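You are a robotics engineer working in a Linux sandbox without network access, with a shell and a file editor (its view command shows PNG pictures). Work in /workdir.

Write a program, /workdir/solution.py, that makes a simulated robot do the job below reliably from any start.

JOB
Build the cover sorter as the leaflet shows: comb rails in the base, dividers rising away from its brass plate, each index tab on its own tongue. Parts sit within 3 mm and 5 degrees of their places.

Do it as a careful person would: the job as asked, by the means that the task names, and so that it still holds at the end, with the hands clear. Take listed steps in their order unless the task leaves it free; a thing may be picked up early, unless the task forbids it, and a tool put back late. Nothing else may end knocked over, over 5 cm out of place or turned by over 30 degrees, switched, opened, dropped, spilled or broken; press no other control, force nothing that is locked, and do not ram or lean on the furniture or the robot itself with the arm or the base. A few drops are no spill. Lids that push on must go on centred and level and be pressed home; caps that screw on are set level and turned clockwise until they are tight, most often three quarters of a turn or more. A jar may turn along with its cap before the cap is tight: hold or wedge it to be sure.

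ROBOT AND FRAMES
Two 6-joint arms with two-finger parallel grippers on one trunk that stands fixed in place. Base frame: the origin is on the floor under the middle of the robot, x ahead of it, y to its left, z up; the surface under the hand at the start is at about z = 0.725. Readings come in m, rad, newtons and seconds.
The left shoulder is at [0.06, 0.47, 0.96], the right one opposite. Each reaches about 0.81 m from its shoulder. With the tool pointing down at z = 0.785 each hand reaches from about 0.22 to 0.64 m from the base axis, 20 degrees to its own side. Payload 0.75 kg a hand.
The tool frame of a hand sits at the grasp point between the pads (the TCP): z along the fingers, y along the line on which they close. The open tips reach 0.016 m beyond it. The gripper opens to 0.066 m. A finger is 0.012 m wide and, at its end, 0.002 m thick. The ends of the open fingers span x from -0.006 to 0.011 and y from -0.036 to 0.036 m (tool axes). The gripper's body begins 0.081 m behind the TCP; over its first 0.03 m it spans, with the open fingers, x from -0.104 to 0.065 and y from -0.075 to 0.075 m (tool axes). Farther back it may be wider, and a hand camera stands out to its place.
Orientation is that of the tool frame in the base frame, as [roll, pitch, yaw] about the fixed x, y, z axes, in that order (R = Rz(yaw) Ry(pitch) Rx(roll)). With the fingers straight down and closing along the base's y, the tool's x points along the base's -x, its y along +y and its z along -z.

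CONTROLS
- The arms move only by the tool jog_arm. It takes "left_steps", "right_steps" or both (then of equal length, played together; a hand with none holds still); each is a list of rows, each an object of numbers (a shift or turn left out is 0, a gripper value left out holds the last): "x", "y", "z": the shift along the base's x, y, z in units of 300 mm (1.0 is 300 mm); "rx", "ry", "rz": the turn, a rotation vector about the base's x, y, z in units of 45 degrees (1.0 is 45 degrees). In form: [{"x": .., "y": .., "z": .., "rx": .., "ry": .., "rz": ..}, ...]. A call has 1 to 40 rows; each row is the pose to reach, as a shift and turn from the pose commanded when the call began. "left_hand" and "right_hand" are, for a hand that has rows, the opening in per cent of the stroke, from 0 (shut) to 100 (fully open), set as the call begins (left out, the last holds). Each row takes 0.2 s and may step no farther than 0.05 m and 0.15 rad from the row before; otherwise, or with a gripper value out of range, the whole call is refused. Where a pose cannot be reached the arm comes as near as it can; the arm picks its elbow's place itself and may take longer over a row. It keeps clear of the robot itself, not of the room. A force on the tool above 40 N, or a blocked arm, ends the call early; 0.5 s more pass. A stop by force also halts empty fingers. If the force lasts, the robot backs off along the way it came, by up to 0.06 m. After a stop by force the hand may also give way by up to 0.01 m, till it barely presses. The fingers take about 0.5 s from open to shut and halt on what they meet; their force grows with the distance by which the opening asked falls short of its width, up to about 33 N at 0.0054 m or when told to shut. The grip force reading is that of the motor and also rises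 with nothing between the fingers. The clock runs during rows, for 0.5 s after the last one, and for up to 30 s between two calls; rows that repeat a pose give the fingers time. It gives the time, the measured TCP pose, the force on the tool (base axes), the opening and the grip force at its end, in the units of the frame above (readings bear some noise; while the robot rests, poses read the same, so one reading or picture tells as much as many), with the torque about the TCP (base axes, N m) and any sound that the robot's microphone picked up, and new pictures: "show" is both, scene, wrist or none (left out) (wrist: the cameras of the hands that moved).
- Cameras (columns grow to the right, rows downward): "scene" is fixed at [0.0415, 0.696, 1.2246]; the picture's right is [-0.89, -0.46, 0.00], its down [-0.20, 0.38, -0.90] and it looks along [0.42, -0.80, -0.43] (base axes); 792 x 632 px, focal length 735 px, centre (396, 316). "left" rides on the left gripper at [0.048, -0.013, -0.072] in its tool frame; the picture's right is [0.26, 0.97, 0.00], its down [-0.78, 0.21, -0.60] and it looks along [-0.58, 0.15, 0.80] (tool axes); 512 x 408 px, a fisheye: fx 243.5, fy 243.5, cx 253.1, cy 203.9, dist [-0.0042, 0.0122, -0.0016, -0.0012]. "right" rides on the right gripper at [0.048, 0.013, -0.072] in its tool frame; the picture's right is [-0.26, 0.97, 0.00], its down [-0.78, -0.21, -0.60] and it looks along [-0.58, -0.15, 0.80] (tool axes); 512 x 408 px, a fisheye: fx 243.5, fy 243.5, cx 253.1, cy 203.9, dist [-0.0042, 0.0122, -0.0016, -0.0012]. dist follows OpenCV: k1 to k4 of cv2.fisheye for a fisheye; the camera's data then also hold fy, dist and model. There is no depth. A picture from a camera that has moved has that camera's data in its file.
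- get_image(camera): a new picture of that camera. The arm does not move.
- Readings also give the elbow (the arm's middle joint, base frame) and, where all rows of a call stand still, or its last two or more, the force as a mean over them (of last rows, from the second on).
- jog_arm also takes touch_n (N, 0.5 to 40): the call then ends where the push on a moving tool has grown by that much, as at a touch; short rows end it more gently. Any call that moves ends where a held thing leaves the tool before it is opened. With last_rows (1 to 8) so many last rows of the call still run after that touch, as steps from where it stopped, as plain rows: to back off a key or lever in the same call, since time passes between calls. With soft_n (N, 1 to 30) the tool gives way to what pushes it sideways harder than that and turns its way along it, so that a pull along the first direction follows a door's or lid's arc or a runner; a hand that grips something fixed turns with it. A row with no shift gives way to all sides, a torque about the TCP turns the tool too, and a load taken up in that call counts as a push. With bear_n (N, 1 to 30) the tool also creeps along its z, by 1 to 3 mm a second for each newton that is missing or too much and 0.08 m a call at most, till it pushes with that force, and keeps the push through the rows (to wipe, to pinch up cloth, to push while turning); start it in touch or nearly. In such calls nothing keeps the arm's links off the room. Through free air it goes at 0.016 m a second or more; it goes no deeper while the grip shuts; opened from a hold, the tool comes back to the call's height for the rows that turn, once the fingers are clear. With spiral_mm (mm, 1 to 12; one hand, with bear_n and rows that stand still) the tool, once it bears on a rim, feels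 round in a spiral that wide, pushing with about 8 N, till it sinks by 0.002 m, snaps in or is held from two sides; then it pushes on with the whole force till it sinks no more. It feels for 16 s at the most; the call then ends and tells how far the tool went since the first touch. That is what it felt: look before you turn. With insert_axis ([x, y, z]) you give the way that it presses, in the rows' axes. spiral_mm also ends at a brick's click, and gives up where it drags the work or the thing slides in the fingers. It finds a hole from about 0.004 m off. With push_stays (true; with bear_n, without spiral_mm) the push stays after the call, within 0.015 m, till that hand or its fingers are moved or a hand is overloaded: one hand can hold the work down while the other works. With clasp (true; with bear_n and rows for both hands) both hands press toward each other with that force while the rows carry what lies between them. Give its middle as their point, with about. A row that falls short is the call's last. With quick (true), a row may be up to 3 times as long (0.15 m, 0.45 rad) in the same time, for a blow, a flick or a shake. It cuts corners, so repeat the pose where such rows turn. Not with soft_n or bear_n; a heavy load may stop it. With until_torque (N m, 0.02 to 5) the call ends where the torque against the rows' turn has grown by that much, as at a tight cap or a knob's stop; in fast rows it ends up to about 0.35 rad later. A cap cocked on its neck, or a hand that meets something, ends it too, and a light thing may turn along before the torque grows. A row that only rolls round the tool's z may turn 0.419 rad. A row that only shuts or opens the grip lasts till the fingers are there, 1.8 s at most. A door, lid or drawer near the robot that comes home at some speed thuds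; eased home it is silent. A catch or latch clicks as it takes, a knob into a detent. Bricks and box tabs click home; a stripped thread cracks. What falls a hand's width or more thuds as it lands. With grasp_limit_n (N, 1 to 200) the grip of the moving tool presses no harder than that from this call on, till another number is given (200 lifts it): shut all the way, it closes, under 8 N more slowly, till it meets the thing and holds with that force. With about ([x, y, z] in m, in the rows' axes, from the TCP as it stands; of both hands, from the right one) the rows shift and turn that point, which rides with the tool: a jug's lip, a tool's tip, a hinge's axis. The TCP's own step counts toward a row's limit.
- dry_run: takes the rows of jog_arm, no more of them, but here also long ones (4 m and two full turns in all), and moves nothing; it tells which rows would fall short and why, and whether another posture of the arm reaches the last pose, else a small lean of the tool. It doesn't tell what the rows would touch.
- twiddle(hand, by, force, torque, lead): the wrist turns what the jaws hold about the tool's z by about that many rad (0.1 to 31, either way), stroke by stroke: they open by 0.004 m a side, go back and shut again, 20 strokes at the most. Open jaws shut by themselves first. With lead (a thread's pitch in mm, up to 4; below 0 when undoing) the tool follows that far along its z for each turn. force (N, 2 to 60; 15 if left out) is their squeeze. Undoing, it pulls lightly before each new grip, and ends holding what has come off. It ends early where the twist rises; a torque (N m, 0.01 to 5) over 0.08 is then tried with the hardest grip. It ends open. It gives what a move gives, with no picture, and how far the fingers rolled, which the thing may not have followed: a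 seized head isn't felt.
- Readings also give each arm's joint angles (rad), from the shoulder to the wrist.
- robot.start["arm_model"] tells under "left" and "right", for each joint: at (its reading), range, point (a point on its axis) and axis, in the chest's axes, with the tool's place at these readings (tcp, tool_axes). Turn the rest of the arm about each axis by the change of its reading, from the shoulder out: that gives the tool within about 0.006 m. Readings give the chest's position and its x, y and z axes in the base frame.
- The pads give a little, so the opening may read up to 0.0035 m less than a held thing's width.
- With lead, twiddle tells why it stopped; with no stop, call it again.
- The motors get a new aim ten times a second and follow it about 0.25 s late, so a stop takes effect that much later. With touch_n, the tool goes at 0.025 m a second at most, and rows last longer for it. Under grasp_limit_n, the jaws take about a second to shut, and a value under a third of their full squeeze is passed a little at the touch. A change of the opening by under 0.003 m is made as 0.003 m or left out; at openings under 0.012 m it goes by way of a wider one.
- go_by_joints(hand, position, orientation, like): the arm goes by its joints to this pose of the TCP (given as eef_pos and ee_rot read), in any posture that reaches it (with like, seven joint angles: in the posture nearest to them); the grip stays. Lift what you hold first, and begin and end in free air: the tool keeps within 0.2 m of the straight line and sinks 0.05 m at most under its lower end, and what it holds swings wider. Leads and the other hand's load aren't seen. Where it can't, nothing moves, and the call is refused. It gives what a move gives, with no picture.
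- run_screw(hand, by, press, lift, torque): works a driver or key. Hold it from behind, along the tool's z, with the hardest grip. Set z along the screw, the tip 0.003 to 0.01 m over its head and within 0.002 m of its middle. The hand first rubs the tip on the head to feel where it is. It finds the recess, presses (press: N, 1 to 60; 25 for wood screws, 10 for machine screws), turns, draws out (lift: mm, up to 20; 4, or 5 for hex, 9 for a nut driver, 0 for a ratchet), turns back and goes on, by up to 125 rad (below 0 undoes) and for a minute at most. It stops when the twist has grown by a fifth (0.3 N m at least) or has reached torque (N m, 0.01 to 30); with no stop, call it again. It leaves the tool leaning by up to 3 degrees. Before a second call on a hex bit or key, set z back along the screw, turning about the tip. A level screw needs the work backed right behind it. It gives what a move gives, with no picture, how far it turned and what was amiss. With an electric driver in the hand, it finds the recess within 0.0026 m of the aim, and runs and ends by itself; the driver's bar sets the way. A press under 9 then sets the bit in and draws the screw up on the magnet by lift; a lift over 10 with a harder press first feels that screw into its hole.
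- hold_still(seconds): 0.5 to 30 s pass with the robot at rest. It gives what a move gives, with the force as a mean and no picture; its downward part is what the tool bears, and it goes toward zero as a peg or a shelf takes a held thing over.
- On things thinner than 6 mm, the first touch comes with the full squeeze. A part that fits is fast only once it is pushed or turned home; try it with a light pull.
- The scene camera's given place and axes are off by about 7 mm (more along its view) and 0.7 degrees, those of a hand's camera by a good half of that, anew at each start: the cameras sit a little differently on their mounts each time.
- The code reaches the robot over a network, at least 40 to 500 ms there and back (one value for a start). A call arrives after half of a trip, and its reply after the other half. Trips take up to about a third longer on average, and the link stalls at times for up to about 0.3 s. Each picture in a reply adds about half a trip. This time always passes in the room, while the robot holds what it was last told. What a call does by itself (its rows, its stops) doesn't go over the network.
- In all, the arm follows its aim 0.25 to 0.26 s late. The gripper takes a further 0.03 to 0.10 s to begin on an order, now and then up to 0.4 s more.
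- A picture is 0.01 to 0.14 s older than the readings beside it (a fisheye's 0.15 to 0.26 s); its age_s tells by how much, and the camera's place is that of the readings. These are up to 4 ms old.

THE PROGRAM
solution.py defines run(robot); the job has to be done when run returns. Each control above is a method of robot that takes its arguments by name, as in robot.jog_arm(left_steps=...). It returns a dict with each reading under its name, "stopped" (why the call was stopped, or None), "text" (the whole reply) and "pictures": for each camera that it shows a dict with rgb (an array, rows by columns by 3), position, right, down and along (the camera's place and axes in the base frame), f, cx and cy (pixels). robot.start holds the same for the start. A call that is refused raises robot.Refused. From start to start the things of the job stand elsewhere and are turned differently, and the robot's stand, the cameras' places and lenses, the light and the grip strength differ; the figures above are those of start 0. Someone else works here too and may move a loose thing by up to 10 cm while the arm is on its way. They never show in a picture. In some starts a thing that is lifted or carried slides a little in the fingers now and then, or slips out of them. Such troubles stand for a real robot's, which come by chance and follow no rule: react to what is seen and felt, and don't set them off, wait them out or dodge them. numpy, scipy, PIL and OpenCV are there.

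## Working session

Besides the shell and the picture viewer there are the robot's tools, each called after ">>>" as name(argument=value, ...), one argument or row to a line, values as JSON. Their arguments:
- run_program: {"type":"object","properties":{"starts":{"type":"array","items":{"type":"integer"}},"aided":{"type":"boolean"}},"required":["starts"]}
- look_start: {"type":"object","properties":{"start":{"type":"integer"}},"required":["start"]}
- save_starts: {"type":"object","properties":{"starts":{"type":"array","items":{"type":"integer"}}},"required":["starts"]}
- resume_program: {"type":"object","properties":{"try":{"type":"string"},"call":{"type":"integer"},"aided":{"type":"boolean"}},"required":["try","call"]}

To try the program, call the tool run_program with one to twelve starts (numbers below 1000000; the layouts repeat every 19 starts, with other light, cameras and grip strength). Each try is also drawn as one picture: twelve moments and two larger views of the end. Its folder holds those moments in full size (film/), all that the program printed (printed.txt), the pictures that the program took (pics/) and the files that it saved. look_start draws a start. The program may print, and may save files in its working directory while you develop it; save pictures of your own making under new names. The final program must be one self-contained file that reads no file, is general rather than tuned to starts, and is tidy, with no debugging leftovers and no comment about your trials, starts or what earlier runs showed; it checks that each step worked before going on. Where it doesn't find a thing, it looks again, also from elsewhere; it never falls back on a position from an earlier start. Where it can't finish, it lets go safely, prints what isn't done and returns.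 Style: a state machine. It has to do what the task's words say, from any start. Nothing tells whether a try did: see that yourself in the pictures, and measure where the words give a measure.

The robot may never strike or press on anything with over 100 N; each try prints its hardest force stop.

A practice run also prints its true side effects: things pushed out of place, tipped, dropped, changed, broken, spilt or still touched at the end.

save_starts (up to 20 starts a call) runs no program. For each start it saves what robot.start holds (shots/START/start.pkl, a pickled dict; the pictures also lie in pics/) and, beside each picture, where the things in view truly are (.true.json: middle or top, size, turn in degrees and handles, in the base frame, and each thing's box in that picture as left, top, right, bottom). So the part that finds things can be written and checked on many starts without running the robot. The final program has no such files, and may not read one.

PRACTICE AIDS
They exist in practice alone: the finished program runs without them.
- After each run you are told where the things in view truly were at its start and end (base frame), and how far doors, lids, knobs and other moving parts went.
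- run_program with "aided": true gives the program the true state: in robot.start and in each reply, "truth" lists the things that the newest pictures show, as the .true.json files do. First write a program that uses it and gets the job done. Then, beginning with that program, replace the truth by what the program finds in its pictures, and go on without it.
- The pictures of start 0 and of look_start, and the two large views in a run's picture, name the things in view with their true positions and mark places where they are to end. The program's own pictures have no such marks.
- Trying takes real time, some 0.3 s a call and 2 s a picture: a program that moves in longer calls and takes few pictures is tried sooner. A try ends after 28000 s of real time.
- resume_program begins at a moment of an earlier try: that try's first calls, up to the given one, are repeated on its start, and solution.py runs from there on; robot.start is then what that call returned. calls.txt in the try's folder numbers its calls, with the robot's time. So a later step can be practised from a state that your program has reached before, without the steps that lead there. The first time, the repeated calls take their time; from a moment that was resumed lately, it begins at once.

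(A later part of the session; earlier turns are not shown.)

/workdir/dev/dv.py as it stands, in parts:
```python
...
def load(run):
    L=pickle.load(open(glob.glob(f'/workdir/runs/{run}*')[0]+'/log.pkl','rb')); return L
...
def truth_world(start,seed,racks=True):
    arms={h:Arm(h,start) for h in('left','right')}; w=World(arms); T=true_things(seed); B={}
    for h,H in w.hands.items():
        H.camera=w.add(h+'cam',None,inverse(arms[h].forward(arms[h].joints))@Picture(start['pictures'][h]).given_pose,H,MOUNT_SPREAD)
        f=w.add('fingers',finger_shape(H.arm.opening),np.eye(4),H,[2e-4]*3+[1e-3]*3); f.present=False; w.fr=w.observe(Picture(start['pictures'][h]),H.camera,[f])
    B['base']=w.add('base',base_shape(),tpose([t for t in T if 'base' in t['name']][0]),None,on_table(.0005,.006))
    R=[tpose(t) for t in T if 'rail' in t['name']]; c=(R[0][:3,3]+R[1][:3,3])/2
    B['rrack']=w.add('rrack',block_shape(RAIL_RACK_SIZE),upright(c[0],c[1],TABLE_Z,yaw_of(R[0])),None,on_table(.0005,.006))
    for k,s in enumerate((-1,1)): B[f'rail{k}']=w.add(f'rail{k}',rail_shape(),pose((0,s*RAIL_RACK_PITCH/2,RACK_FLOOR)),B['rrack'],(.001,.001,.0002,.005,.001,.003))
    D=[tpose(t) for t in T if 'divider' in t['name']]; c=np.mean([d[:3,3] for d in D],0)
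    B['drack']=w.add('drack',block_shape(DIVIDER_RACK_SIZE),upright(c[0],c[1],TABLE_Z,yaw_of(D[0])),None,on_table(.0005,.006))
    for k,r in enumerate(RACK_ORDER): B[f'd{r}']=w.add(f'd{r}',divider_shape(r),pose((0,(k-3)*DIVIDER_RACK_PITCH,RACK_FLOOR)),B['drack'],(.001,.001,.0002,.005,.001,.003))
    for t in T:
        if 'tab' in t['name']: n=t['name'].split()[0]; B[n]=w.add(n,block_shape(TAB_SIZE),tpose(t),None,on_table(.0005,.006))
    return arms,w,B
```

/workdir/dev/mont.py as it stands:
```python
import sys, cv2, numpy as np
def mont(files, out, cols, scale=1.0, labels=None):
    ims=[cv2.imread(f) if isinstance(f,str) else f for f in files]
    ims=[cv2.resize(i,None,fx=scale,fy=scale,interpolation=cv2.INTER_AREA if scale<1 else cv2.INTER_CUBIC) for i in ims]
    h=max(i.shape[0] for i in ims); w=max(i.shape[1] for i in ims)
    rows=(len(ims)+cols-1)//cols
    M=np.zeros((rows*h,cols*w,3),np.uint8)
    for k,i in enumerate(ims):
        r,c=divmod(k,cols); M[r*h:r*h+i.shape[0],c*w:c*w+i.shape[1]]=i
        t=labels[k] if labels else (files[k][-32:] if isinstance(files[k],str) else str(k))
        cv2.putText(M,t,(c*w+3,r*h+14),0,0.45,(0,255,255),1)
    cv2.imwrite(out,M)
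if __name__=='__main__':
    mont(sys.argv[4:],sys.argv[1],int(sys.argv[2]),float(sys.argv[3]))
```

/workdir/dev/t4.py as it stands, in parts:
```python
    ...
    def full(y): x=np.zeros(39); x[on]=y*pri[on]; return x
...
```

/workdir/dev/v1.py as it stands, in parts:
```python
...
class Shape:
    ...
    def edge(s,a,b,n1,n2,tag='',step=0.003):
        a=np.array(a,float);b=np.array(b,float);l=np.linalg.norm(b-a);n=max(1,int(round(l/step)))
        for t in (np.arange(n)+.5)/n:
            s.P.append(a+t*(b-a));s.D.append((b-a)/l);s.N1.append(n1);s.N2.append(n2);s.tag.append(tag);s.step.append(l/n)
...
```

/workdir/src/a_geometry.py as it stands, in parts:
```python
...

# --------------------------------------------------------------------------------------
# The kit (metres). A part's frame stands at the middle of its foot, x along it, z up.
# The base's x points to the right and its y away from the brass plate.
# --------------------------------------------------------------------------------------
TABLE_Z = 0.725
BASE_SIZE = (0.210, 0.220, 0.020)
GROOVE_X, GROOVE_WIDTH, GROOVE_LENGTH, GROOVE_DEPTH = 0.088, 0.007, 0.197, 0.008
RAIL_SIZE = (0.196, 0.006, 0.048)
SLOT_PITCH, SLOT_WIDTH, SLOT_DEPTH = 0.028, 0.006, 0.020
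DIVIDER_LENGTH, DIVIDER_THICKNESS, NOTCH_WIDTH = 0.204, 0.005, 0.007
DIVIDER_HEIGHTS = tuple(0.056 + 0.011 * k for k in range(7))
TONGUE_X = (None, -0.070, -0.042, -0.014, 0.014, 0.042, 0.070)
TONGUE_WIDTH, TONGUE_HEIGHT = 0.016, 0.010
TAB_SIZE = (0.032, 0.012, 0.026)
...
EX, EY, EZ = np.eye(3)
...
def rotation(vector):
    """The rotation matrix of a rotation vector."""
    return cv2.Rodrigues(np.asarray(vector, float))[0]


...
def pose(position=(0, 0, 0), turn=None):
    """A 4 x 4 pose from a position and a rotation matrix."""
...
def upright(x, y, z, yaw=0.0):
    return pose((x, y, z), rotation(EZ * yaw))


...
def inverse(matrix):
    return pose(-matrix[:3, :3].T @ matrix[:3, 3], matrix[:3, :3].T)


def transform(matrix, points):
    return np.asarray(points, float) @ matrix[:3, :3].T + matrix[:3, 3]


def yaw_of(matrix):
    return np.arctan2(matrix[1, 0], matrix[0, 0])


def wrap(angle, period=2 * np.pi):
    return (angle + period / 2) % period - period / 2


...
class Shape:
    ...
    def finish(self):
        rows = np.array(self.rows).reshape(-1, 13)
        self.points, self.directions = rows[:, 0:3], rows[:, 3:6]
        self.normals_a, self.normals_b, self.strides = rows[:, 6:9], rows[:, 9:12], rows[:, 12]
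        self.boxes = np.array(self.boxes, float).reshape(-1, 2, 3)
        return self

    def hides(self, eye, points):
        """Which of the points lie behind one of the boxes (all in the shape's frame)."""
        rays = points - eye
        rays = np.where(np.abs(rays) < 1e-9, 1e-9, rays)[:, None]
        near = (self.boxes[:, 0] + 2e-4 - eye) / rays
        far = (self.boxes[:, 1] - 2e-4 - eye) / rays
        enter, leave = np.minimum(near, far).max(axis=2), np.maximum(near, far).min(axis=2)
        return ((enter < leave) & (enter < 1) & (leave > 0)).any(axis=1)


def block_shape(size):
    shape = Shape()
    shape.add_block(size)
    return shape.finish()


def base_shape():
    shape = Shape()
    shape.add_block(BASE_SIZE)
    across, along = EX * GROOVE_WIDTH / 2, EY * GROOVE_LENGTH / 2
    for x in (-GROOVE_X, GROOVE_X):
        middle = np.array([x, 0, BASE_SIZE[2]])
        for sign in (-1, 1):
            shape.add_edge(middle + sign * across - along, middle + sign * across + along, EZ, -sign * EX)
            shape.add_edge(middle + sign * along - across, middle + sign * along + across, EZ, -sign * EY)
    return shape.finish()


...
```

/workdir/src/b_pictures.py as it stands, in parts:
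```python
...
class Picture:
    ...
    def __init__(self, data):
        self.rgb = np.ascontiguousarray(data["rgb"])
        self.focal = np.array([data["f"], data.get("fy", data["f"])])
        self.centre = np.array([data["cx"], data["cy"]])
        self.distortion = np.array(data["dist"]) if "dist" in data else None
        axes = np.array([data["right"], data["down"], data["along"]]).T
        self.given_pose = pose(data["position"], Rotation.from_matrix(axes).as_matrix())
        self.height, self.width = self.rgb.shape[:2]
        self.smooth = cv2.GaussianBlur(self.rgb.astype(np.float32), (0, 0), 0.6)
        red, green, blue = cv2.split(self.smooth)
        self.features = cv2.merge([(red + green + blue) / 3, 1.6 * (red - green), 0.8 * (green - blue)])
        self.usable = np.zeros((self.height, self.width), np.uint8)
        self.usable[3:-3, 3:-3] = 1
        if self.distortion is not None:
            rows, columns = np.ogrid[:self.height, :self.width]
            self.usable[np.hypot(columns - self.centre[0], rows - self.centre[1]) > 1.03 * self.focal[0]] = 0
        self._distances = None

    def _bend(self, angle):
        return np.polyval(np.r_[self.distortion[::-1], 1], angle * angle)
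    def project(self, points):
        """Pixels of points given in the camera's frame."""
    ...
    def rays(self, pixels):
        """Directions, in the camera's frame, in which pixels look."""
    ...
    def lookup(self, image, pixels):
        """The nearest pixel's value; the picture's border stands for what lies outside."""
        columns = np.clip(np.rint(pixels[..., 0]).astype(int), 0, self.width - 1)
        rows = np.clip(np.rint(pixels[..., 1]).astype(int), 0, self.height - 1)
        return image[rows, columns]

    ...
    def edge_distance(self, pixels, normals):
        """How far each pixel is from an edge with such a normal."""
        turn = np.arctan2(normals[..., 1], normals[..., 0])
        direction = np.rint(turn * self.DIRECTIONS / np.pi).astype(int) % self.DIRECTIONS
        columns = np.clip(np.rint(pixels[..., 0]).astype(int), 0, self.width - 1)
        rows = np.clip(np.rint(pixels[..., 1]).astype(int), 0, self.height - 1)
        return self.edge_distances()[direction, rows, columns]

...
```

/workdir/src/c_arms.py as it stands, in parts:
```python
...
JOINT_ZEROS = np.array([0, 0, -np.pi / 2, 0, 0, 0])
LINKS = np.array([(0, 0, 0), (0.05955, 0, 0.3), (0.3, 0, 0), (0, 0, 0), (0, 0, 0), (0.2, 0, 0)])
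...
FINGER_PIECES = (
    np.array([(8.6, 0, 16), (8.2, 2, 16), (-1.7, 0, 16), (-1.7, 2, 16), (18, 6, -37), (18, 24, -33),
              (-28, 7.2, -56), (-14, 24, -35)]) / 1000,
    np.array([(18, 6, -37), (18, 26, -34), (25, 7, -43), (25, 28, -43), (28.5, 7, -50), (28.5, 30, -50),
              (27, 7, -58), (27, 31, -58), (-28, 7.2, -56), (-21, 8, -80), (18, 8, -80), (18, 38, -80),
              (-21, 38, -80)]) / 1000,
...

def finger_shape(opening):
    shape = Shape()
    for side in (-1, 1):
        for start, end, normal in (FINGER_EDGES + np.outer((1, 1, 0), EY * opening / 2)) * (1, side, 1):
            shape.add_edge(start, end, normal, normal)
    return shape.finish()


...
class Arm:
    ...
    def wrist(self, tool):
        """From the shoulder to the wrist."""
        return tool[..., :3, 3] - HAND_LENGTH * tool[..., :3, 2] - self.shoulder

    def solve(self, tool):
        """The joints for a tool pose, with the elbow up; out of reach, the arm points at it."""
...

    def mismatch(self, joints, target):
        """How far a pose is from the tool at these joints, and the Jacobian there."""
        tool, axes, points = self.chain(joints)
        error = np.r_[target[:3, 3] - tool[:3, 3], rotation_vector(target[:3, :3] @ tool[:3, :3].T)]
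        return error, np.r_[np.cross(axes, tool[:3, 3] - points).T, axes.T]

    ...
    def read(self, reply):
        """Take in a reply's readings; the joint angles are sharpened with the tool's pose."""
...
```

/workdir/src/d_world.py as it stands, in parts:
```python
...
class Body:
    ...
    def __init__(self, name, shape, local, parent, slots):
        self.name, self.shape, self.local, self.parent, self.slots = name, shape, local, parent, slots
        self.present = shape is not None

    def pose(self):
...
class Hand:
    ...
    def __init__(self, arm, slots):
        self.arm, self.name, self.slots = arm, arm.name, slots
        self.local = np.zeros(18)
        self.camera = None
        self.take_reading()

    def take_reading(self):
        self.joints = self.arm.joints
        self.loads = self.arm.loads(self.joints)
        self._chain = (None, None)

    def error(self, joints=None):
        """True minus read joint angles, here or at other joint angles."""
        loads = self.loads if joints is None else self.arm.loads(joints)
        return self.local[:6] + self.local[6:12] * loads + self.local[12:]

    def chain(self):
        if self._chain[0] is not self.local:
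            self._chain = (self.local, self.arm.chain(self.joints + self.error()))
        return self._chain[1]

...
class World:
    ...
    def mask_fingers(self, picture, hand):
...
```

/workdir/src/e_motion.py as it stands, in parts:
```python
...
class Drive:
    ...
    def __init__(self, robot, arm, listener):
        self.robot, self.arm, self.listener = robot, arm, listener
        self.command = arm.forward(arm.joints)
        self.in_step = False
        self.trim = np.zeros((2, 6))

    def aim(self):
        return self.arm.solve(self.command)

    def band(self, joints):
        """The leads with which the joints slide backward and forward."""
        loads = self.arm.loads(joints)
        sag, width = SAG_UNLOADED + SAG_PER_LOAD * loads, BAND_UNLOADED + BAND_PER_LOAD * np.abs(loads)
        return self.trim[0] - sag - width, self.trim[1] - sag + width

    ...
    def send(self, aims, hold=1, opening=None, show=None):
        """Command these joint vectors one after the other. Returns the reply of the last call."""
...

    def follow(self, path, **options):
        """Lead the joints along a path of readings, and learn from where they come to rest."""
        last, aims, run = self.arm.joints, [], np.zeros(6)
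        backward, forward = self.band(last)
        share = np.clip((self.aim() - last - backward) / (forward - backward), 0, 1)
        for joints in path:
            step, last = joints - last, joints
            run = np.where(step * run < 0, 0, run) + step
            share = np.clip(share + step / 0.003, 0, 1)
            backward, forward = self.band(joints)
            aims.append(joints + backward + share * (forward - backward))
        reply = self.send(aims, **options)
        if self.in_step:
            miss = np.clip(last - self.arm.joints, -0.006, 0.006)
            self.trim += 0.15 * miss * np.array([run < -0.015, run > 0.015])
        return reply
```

View /workdir/dev/m1.png

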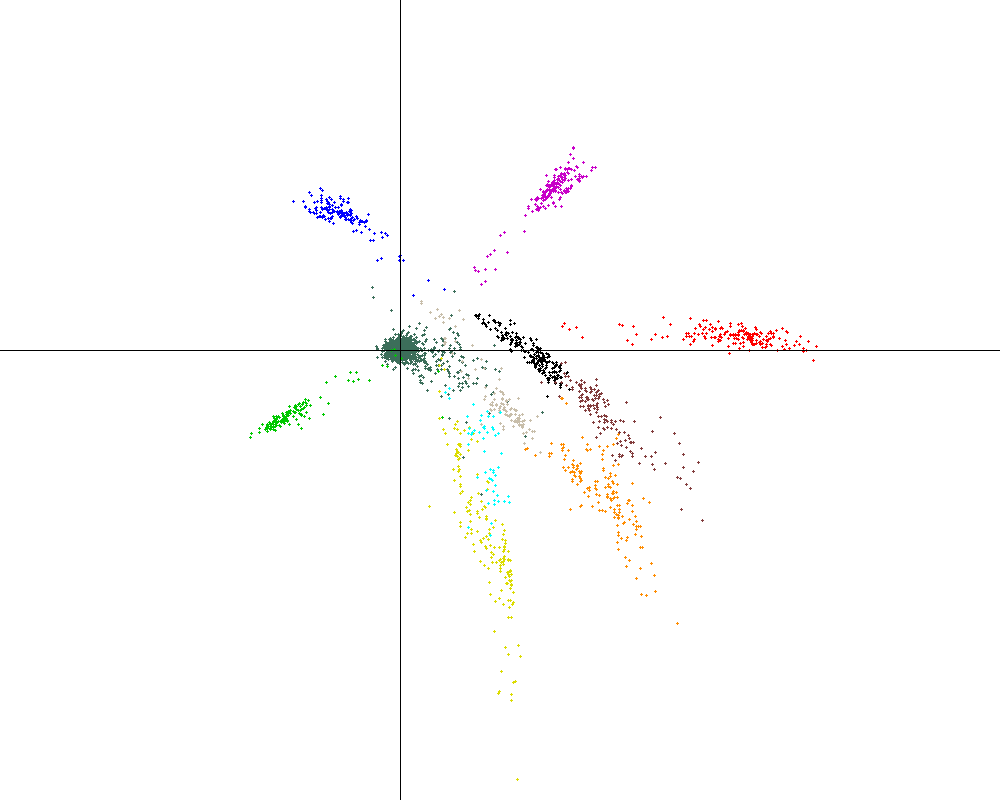

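```bash
cd /workdir; python - <<'E'
import re
p='src/b_pictures.py'; s=open(p).read()
s=s.replace('''# --------------------------------------------------------------------------------------
class Picture:''','''# --------------------------------------------------------------------------------------
# Each colour runs from a pale to a deep tint: log(red / green) and log(blue / green), less the table's.
TINTS = {
    "red": ((0.70, 0.06), (1.20, 0.02)), "orange": ((0.50, -0.40), (0.72, -0.85)),
    "yellow": ((0.15, -0.36), (0.33, -1.20)), "green": ((-0.22, -0.17), (-0.42, -0.30)),
    "blue": ((-0.08, 0.40), (-0.28, 0.55)), "purple": ((0.33, 0.45), (0.53, 0.68)),
    "table": ((-0.02, 0.00), (0.02, -0.01)), "walnut": ((0.24, 0.10), (0.48, -0.12)),
    "cherry": ((0.46, -0.10), (0.80, -0.42)), "plywood": ((0.20, -0.05), (0.37, -0.30)),
}


class Picture:''')
s=s.replace('''        self._distances = None

    def _bend''','''        self.eye = self.given_pose
        self._distances = self._tints = None

    def tints(self):
        if self._tints is None:
            logs = np.log(self.smooth + 8)
            tints = logs[..., ::2] - logs[..., 1:2]
            greenish = tints[(self.usable > 0) & (tints.max(axis=2) < -0.02)]
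            self._tints = tints - (np.median(greenish, axis=0) if len(greenish) > 3000 else np.float32(-0.14))
        return self._tints

    def likeness(self, colour, pixels):
        """How well (0 to 1) the pixels fit a colour."""
        pale, deep = np.array(TINTS[colour], np.float32)
        off, span = self.lookup(self.tints(), pixels) - pale, deep - pale
        off -= np.clip(off @ span / (span @ span), 0, 1)[..., None] * span
        return np.exp(-(off ** 2).sum(axis=-1) / (2 * 0.08 ** 2))

    def view(self, points, hiders=()):
        """The pixels of points in the room, and which of them can be seen."""
        pixels = self.project(transform(inverse(self.eye), points))
        seen = self.lookup(self.usable, pixels) > 0
        for hider in hiders:
            into = inverse(hider.pose())
            seen[seen] = ~hider.shape.hides(transform(into, self.eye[:3, 3]), transform(into, points[seen]))
        return pixels, seen

    def _bend''')
open(p,'w').write(s)
p='src/a_geometry.py'; s=open(p).read()
s=s.replace('''        self.boxes = np.array(self.boxes, float).reshape(-1, 2, 3)
        return self
''','''        self.boxes = np.array(self.boxes, float).reshape(-1, 2, 3)
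        self.bounds = np.array([self.points.min(axis=0), self.points.max(axis=0)])
        return self
''')
s=s.replace('''        rays = np.where(np.abs(rays) < 1e-9, 1e-9, rays)[:, None]
        near = (self.boxes[:, 0] + 2e-4 - eye) / rays
        far = (self.boxes[:, 1] - 2e-4 - eye) / rays
        enter, leave = np.minimum(near, far).max(axis=2), np.maximum(near, far).min(axis=2)
        return ((enter < leave) & (enter < 1) & (leave > 0)).any(axis=1)
''','''        rays = np.where(np.abs(rays) < 1e-9, 1e-9, rays)[:, None]
        hidden = np.ones(len(points), bool)
        for boxes in (self.bounds[None], self.boxes):
            near, far = (boxes[:, 0] + 2e-4 - eye) / rays[hidden], (boxes[:, 1] - 2e-4 - eye) / rays[hidden]
            enter, leave = np.minimum(near, far).max(axis=2), np.maximum(near, far).min(axis=2)
            hidden[hidden] = ((enter < leave) & (enter < 1) & (leave > 0)).any(axis=1)
        return hidden

    def distance(self, points, within):
        """How far outside the boxes the points lie, as far as that is less than 'within'."""
        distance = np.full(points.shape[:-1], within)
        near = ((points > self.bounds[0] - within) & (points < self.bounds[1] + within)).all(axis=-1)
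        outside = np.abs(points[near][:, None] - self.boxes.mean(axis=1)) - np.ptp(self.boxes, axis=1) / 2
        apart = np.linalg.norm(np.maximum(outside, 0), axis=2) + np.minimum(outside.max(axis=2), 0)
        distance[near] = np.minimum(within, apart.min(axis=1))
        return distance
''')
open(p,'w').write(s)
E
cat > src/f_finding.py <<'E'


# --------------------------------------------------------------------------------------
# Finding things: templates are slid and turned over a grid that covers the table
# --------------------------------------------------------------------------------------
CELL = 0.003
GRID = np.dstack(np.meshgrid(np.arange(0.12, 0.84, CELL), np.arange(-0.57, 0.63, CELL), indexing="ij"))


def grid_at(height):
    return np.dstack([GRID, np.full(GRID.shape[:2], TABLE_Z + height)])


def grid_lookup(values, points):
    cells = np.rint((points[..., :2] - GRID[0, 0]) / CELL).astype(int)
    return values[np.clip(cells[..., 0], 0, len(GRID) - 1), np.clip(cells[..., 1], 0, GRID.shape[1] - 1)]


class Template:
    """Points on the top edges of a thing that stands on the table, and points of known colour."""

    def __init__(self, placed_shapes, spacing, probes, blur):
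        edges = []
        for shape, local in placed_shapes:
            on_top = (shape.normals_a[:, 2] > 0.9) & (shape.strides >= spacing)
            on_top &= shape.points[:, 2] > shape.bounds[1, 2] - 0.011
            edges.append(np.c_[transform(local, shape.points[on_top]), shape.directions[on_top] @ local[:3, :3].T])
        edges = np.concatenate(edges)
        self.edges = [(edge[:3], np.arctan2(edge[4], edge[3])) for edge in edges]
        self.probes, self.blur = probes, blur


class Overview:
    """Some pictures, laid over the grid at any height."""

    UNSEEN = 0.3

    def __init__(self, pictures, hiders=()):
        self.pictures, self.hiders = pictures, hiders
        self.views, self.maps = {}, {}

    def _views(self, height):
        if height not in self.views:
            points = grid_at(height)
            self.views[height] = []
            for picture in self.pictures:
                pixels, seen = picture.view(points, self.hiders)
                along_x, along_y = np.gradient(pixels, axis=(0, 1))
                sharpness = np.abs(along_x[..., 0] * along_y[..., 1] - along_x[..., 1] * along_y[..., 0])
                seen &= sharpness > 0.8
                self.views[height].append((picture, seen, pixels[seen], along_x[seen], along_y[seen], sharpness[seen]))
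        return self.views[height]

    def map(self, height, kind, blur=None):
        """How well each cell fits a colour, or an edge that runs in one of eight directions."""
        key = (round(height, 3), kind, blur)
        if key not in self.maps:
            total, weight = np.full(GRID.shape[:2], 0.01 * self.UNSEEN), np.full(GRID.shape[:2], 0.01)
            for picture, seen, pixels, along_x, along_y, sharpness in self._views(key[0]):
                if blur is None:
                    fit = picture.likeness(kind, pixels)
                else:
                    tangents = np.cos(kind * np.pi / 8) * along_x + np.sin(kind * np.pi / 8) * along_y
                    fit = np.exp(-0.5 * (picture.edge_distance(pixels, tangents[:, ::-1] * (-1, 1)) / blur) ** 2)
                total[seen] += sharpness * fit
                weight[seen] += sharpness
            self.maps[key] = (total / weight).astype(np.float32)
        return self.maps[key]

    def match(self, template, yaws, count):
        """The best few places of a template, each with its score from 0 to 1."""
        rows, columns = GRID.shape[:2]
        scores = np.zeros((len(yaws), rows, columns), np.float32)
        for score, yaw in zip(scores, yaws):
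            turn = rotation(EZ * yaw)
            edges = [(point, self.map(point[2], int(np.rint((angle + yaw) * 8 / np.pi)) % 8, template.blur))
                     for point, angle in template.edges]
            colours = [(point, self.map(point[2], colour)) for point, colour in template.probes]
            score += 1
            for group in (edges, colours):
                total = np.zeros_like(score)
                for point, values in group:
                    i, j = np.rint((turn @ point)[:2] / CELL).astype(int)
                    total[max(0, -i):rows - max(0, i), max(0, -j):columns - max(0, j)] += \
                        values[max(0, i):rows - max(0, -i), max(0, j):columns - max(0, -j)]
                score *= total / len(group)
        found = []
        for _ in range(count):
            k, i, j = np.unravel_index(scores.argmax(), scores.shape)
            found.append((np.sqrt(scores[k, i, j]), upright(*GRID[i, j], TABLE_Z, yaws[k])))
            scores[np.abs(wrap(yaws - yaws[k])) < 0.3, max(0, i - 4):i + 5, max(0, j - 4):j + 5] = 0
        return found


def base_template(shape):
    inside = [((x, y, BASE_SIZE[2]), "walnut") for x in (-0.07, 0, 0.07) for y in (-0.09, 0, 0.09)]
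    return Template([(shape, np.eye(4))], 0.016, inside, 3.0)


def rack_template(rack, parts, colour):
    """A rack with its parts, which have the given colour."""
    probes = [(transform(local, (x, 0, shape.boxes[0, 1, 2])), colour) for shape, local in parts
              for x in np.array((-2.5, -1.5, -0.5, 0.5, 1.5, 2.5)) * SLOT_PITCH]
    return Template([(rack, np.eye(4))] + parts, 0.016, probes, 3.0)


def tab_template(shape, colour):
    top = TAB_SIZE[2]
    probes = [((x, 0, top), colour) for x in (-0.012, -0.006, 0, 0.006, 0.012)]
    return Template([(shape, np.eye(4))], 0.004, probes, 1.5)
E
cat > dev/t9.py <<'E'
exec(open('/workdir/dev/dv.py').read())
K=pickle.load(open('dev/k008.pkl','rb'))
for seed in [int(a) for a in sys.argv[1:]]:
    L=pickle.load(open(f'runs/008_start{seed}/log.pkl','rb')); k=K[seed]
    arms,w,B=truth_world(L[0][2],seed)
    T={'base':(base_template(B['base'].shape),np.arange(0,np.pi,.05),np.pi),
       'rrack':(rack_template(B['rrack'].shape,[(B[n].shape,B[n].local) for n in('rail0','rail1')],'cherry'),np.arange(0,np.pi,.05),np.pi),
       'drack':(rack_template(B['drack'].shape,[(B[f'd{r}'].shape,B[f'd{r}'].local) for r in range(7)],'plywood'),np.arange(0,2*np.pi,.05),2*np.pi)}
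    for j in (2,3,4,10,11):
        i,c,Tc,op=k['keep'][j]; pic=Picture(L[i][2]['pictures'][c]); arms[c].opening=op; w.mask_fingers(pic,w.hands[c]); O=Overview([pic]); t0=time.time(); s=f'{seed} {j} '
        for n in (('base','rrack') if c=='left' else ('base','drack')):
            t,y,per=T[n]; s+=n+' '
            for sc,M in O.match(t,y,3):
                d=np.linalg.norm(M[:2,3]-k['B'][n][:2,3]); a=abs(wrap(yaw_of(M)-yaw_of(k['B'][n]),per))
                s+='%.2f%s '%(sc,'*' if d<.04 and a<.2 else '')
        print(s,'%.1fs'%(time.time()-t0))
E
OMP_NUM_THREADS=1 python dev/t9.py 1 3 5 & OMP_NUM_THREADS=1 python dev/t9.py 10 16 18 > /tmp/o2; wait; cat /tmp/o2
```

```text
1 2 base 0.56 0.56 0.54 drack 0.68 0.68 0.66  2.3s
1 3 base 0.78* 0.72* 0.70* rrack 0.92* 0.91* 0.88*  0.6s
1 4 base 0.76* 0.74* 0.70* rrack 0.93* 0.90* 0.87*  0.6s
1 10 base 0.72* 0.70* 0.67* drack 0.73 0.71 0.70*  2.2s
1 11 base 0.69 0.66 0.66* drack 0.61 0.58 0.58  2.2s
3 2 base 0.50 0.47 0.47 drack 0.63 0.63 0.63  2.2s
3 3 base 0.91* 0.83* 0.83* rrack 0.61* 0.58 0.58*  0.6s
3 4 base 0.75* 0.69* 0.68* rrack 0.86 0.86* 0.81*  0.6s
3 10 base 0.81* 0.81* 0.80 drack 0.80 0.79* 0.79*  2.3s
3 11 base 0.61 0.61 0.61 drack 0.80* 0.76* 0.75*  2.2s
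5 2 base 0.59* 0.59 0.59 drack 0.63* 0.62* 0.62*  2.3s
5 3 base 0.79* 0.73* 0.73* rrack 0.91* 0.87 0.85*  0.6s
5 4 base 0.62 0.59* 0.58 rrack 0.82* 0.80 0.77  0.6s
5 10 base 0.75 0.72* 0.71 drack 0.81 0.80 0.79*  2.2s
5 11 base 0.53 0.52 0.52 drack 0.69 0.68* 0.67*  2.3s
10 2 base 0.68* 0.66* 0.64 drack 0.74* 0.73 0.72*  2.3s
10 3 base 0.93* 0.86* 0.80* rrack 0.95* 0.91 0.86*  0.7s
10 4 base 0.70* 0.66* 0.65* rrack 0.92* 0.85 0.85*  0.6s
10 10 base 0.94* 0.92* 0.90* drack 0.81* 0.80* 0.78*  2.2s
10 11 base 0.75* 0.72* 0.71* drack 0.63* 0.62* 0.61  2.2s
16 2 base 0.53 0.53 0.53 drack 0.74* 0.74 0.72  2.2s
16 3 base 0.81* 0.78* 0.75* rrack 0.86* 0.86* 0.77*  0.6s
16 4 base 0.73* 0.70 0.69 rrack 0.93* 0.89* 0.86*  0.6s
16 10 base 0.67* 0.67* 0.66* drack 0.75 0.75 0.74  2.2s
16 11 base 0.77* 0.73* 0.70* drack 0.61* 0.61* 0.56*  2.2s
18 2 base 0.70* 0.68* 0.67* drack 0.64* 0.64 0.64  2.2s
18 3 base 0.79* 0.77* 0.77 rrack 0.94* 0.92* 0.90*  0.6s
18 4 base 0.57 0.56 0.55 rrack 0.93* 0.92* 0.90*  0.6s
18 10 base 0.91* 0.86* 0.85* drack 0.75 0.75 0.74  2.2s
18 11 base 0.67* 0.64* 0.62* drack 0.61 0.61 0.58  2.3s
```

```bash
cd /workdir; python - <<'E'
p='src/a_geometry.py'; s=open(p).read()
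s=s.replace('''def transform(matrix, points):
    return np.asarray(points, float) @ matrix[:3, :3].T + matrix[:3, 3]
''','''def transform(matrix, points):
    return np.asarray(points, float) @ matrix[:3, :3].T + matrix[:3, 3]


def transform_by_each(matrices, points):
    return points @ np.swapaxes(matrices[:, :3, :3], 1, 2) + matrices[:, None, :3, 3]
''')
s=s.replace('''def base_shape():''','''def merged_shape(placed_shapes):
    """One shape from several that are shifted, but not turned."""
    merged = Shape()
    for shape, local in placed_shapes:
        merged.rows += list(shape.rows + np.r_[local[:3, 3], np.zeros(10)])
        merged.boxes += list(shape.boxes + local[:3, 3])
    return merged.finish()


def base_shape():''')
s=s.replace('''        self.bounds = np.array([self.points.min(axis=0), self.points.max(axis=0)])
''','''        corners = np.r_[self.points, self.boxes.reshape(-1, 3)]
        self.bounds = np.array([corners.min(axis=0), corners.max(axis=0)])
''')
open(p,'w').write(s)

p='src/c_arms.py'; s=open(p).read()
s=s.replace('''

def finger_shape(opening):''','''# The gripper's bar, its fisheye, the mount opposite, and its motor.
HAND_BOXES = np.array([
    [(-30, -75, -111), (30, 75, -81)], [(30, -32, -115), (66, 32, -62)],
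    [(-106, -23, -135), (-30, 23, -81)], [(-35, -45, -230), (35, 45, -111)],
]) / 1000


def hand_points(opening):
    """Points on a hand, each with the room that it needs."""
    tip, root = FINGER_PIECES[0][:4], FINGER_PIECES[0][4:]
    tip, root = np.r_[tip, [(tip[1] + tip[3]) / 2]], np.r_[root, [(root[1] + root[3]) / 2]]
    finger = np.concatenate([tip + part * (root - tip) for part in np.linspace(0, 1, 13)] + [FINGER_PIECES[1]])
    finger = finger + EY * opening / 2
    groups = [(finger, 0.001), (finger * (1, -1, 1), 0.001), (np.outer((-0.14, -0.17, -0.2, -0.23), EZ), 0.05)]
    for low, high in HAND_BOXES[:3]:
        axes = [np.linspace(a, b, 2 + int((b - a) / 0.016)) for a, b in zip(low, high)]
        points = np.stack(np.meshgrid(*axes), axis=-1).reshape(-1, 3)
        groups.append((points[((points[:, :2] == high[:2]).any(axis=1)) | (points[:, :2] == low[:2]).any(axis=1)
                              | (points[:, 2] == high[2])], 0.007))
    return np.concatenate([np.c_[points, np.full(len(points), room)] for points, room in groups])


def finger_shape(opening):''')
s=s.replace('''    def mismatch(self''','''    def leeway(self, joints):
        """How far (rad) the joints are from a limit, a stretched elbow or a straight wrist."""
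        bend = joints[..., 2] + JOINT_ZEROS[2] + np.arctan2(LINKS[1, 2], LINKS[1, 0])
        to_limits = np.minimum(joints - self.limits[:, 0], self.limits[:, 1] - joints).min(axis=-1)
        return np.min([to_limits - 0.06, bend - 0.36, 2.4 - bend, joints[..., 4] - 0.25, 2.0 - np.abs(joints[..., 3])], axis=0)

    def mismatch(self''')
open(p,'w').write(s)

p='src/e_motion.py'; s=open(p).read()
i=s.index('    def follow(')
s=s[:i]+'''    def follow(self, path, steady=False, **options):
        """Lead the joints along a path of readings.

        A steady move carries on with the leads that the last one left, so pushes add up;
        any other starts afresh, and learns from where the joints come to rest.
        """
        first, last, aims, run = self.arm.joints, self.arm.joints, [], np.zeros(6)
        backward, forward = self.band(last)
        share = (self.aim() - last - backward) / (forward - backward)
        least, most = 0, 1
        if steady:
            least = np.where(self.last_run < -0.001, share, np.minimum(0, share))
            most = np.where(self.last_run > 0.001, share, np.maximum(1, share))
        for joints in path:
            step, last = joints - last, joints
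            run = np.where(step * run < 0, 0, run) + step
            share = np.clip(share + step / 0.003, np.minimum(least, most), np.maximum(least, most))
            backward, forward = self.band(joints)
            aims.append(joints + backward + share * (forward - backward))
        reply = self.send(aims, **options)
        self.last_run = np.where((self.arm.joints - first) * run > 0, self.arm.joints - first, 0)
        if self.in_step and not steady:
            miss = np.clip(last - self.arm.joints, -0.006, 0.006)
            self.trim += 0.15 * miss * np.array([run < -0.015, run > 0.015])
        return reply

    def relax(self, **options):
        """Aim at where the arm is, so that it presses on nothing."""
        self.last_run = np.zeros(6)
        return self.send([self.arm.joints + np.mean(self.band(self.arm.joints), axis=0)], **options)
'''
s=s.replace('''        self.trim = np.zeros((2, 6))
''','''        self.trim = np.zeros((2, 6))
        self.last_run = np.zeros(6)
''')
open(p,'w').write(s)

p='src/d_world.py'; s=open(p).read()
s=s.replace('''        self.camera = None
        self.take_reading()
''','''        self.camera = self.fingers = self.drive = None
        self.take_reading()
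''')
s=s.replace('''    def chain(self):
        if self._chain''','''    def joints_for(self, tools):
        """The readings at which the tool truly has these poses."""
        joints = self.arm.solve(tools)
        return joints - self.error(joints - self.error())

    def poses_at(self, joints):
        return self.arm.forward(joints + self.error(joints))

    def chain(self):
        if self._chain''')
s=s.replace('''        self.present = shape is not None
''','''        self.present = False
''')
open(p,'w').write(s)
p='dev/dv.py'; s=open(p).read()
s=s.replace("    return arms,w,B","    for b in B.values(): b.present=True\n    return arms,w,B")
open(p,'w').write(s)
E
python - <<'E'
import pickle,numpy as np
for s in range(19):
    S=pickle.load(open(f'/workdir/shots/{s}/start.pkl','rb'))
    print(s,S['left_eef_pos'],S['right_eef_pos'],np.round(S['left_ee_rot'],1),np.round(S['right_ee_rot'],1))
print(S['arm_model']['left']['range'],S['arm_model']['right']['range'],list(S.keys()))
E
```

```text
0 [0.2888, 0.0285, 1.0365] [0.4068, -0.3436, 0.9817] [ 3.1 -0.   3.1] [-3.1 -0.  -3.1]
1 [0.3491, 0.0591, 0.9802] [0.3752, -0.2872, 1.0611] [ 3.1 -0.   3.1] [-3.1 -0.  -3.1]
2 [0.3852, 0.1618, 0.9628] [0.3409, -0.096, 0.9895] [ 3.1 -0.   3.1] [-3.1 -0.  -3.1]
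3 [0.3761, 0.1831, 0.9647] [0.39, -0.1506, 0.9724] [ 3.1 -0.   3.1] [-3.1 -0.  -3.1]
4 [0.3488, 0.0559, 0.975] [0.3634, -0.2062, 0.9767] [ 3.1 -0.   3.1] [-3.1 -0.  -3.1]
5 [0.3383, 0.1047, 0.9773] [0.3588, -0.2157, 1.0694] [ 3.1 -0.   3.1] [-3.1 -0.  -3.1]
6 [0.2782, 0.0826, 1.0563] [0.3189, -0.1546, 1.0549] [ 3.1 -0.   3.1] [-3.1 -0.  -3.1]
7 [0.3225, 0.1464, 1.0112] [0.4174, -0.2526, 0.9786] [ 3.1 -0.   3.1] [-3.1 -0.  -3.1]
8 [0.4016, 0.1163, 0.964] [0.3298, -0.1284, 1.0018] [ 3.1 -0.   3.1] [-3.1 -0.   3.1]
9 [0.3276, 0.1358, 1.003] [0.3619, -0.2101, 1.038] [ 3.1 -0.   3.1] [-3.1 -0.  -3.1]
10 [0.3451, 0.0788, 0.9663] [0.3985, -0.2903, 1.0713] [ 3.1 -0.   3.1] [-3.1 -0.  -3.1]
11 [0.283, 0.0659, 1.0682] [0.3502, -0.228, 1.0255] [ 3.1 -0.  -3.1] [-3.1 -0.  -3.1]
12 [0.382, 0.1695, 0.9611] [0.3693, -0.1959, 0.9833] [ 3.1 -0.   3.1] [-3.1 -0.  -3.1]
13 [0.3519, 0.0363, 0.977] [0.4394, -0.3241, 1.0099] [ 3.1 -0.  -3.1] [-3.1 -0.  -3.1]
14 [0.2881, 0.034, 1.0479] [0.3827, -0.2934, 1.0326] [ 3.1 -0.   3.1] [-3.1 -0.  -3.1]
15 [0.335, 0.1148, 0.982] [0.4362, -0.3408, 0.9979] [ 3.1 -0.  -3.1] [ 3.1 -0.  -3.1]
16 [0.3494, 0.0566, 1.0287] [0.3731, -0.3737, 0.9887] [ 3.1 -0.   3.1] [-3.1 -0.  -3.1]
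17 [0.3487, 0.059, 0.9705] [0.3499, -0.2297, 1.0164] [ 3.1 -0.  -3.1] [-3.1 -0.  -3.1]
18 [0.3444, 0.0821, 0.9974] [0.3534, -0.2239, 1.0211] [ 3.1 -0.  -3.1] [-3.1 -0.  -3.1]
[[-3.05433, 3.05433], [-1.81514, 1.22173], [0.0, 0.0], [0.03491, 3.10669], [-3.05433, 3.05433], [-1.8326, 2.19911], [-3.05433, 3.05433]] [[-3.05433, 3.05433], [-1.81514, 1.22173], [0.0, 0.0], [0.03491, 3.10669], [-3.05433, 3.05433], [-1.8326, 2.19911], [-3.05433, 3.05433]] ['stopped', 'text', 'clock', 'left_eef_pos', 'left_ee_rot', 'left_wrist_force', 'left_torque', 'left_grip_width', 'left_grip_force', 'left_joint angles', 'left_elbow', 'right_eef_pos', 'right_ee_rot', 'right_wrist_force', 'right_torque', 'right_grip_width', 'right_grip_force', 'right_joint angles', 'right_elbow', 'chest position', 'chest axes', 'pictures', 'arm_model']
```

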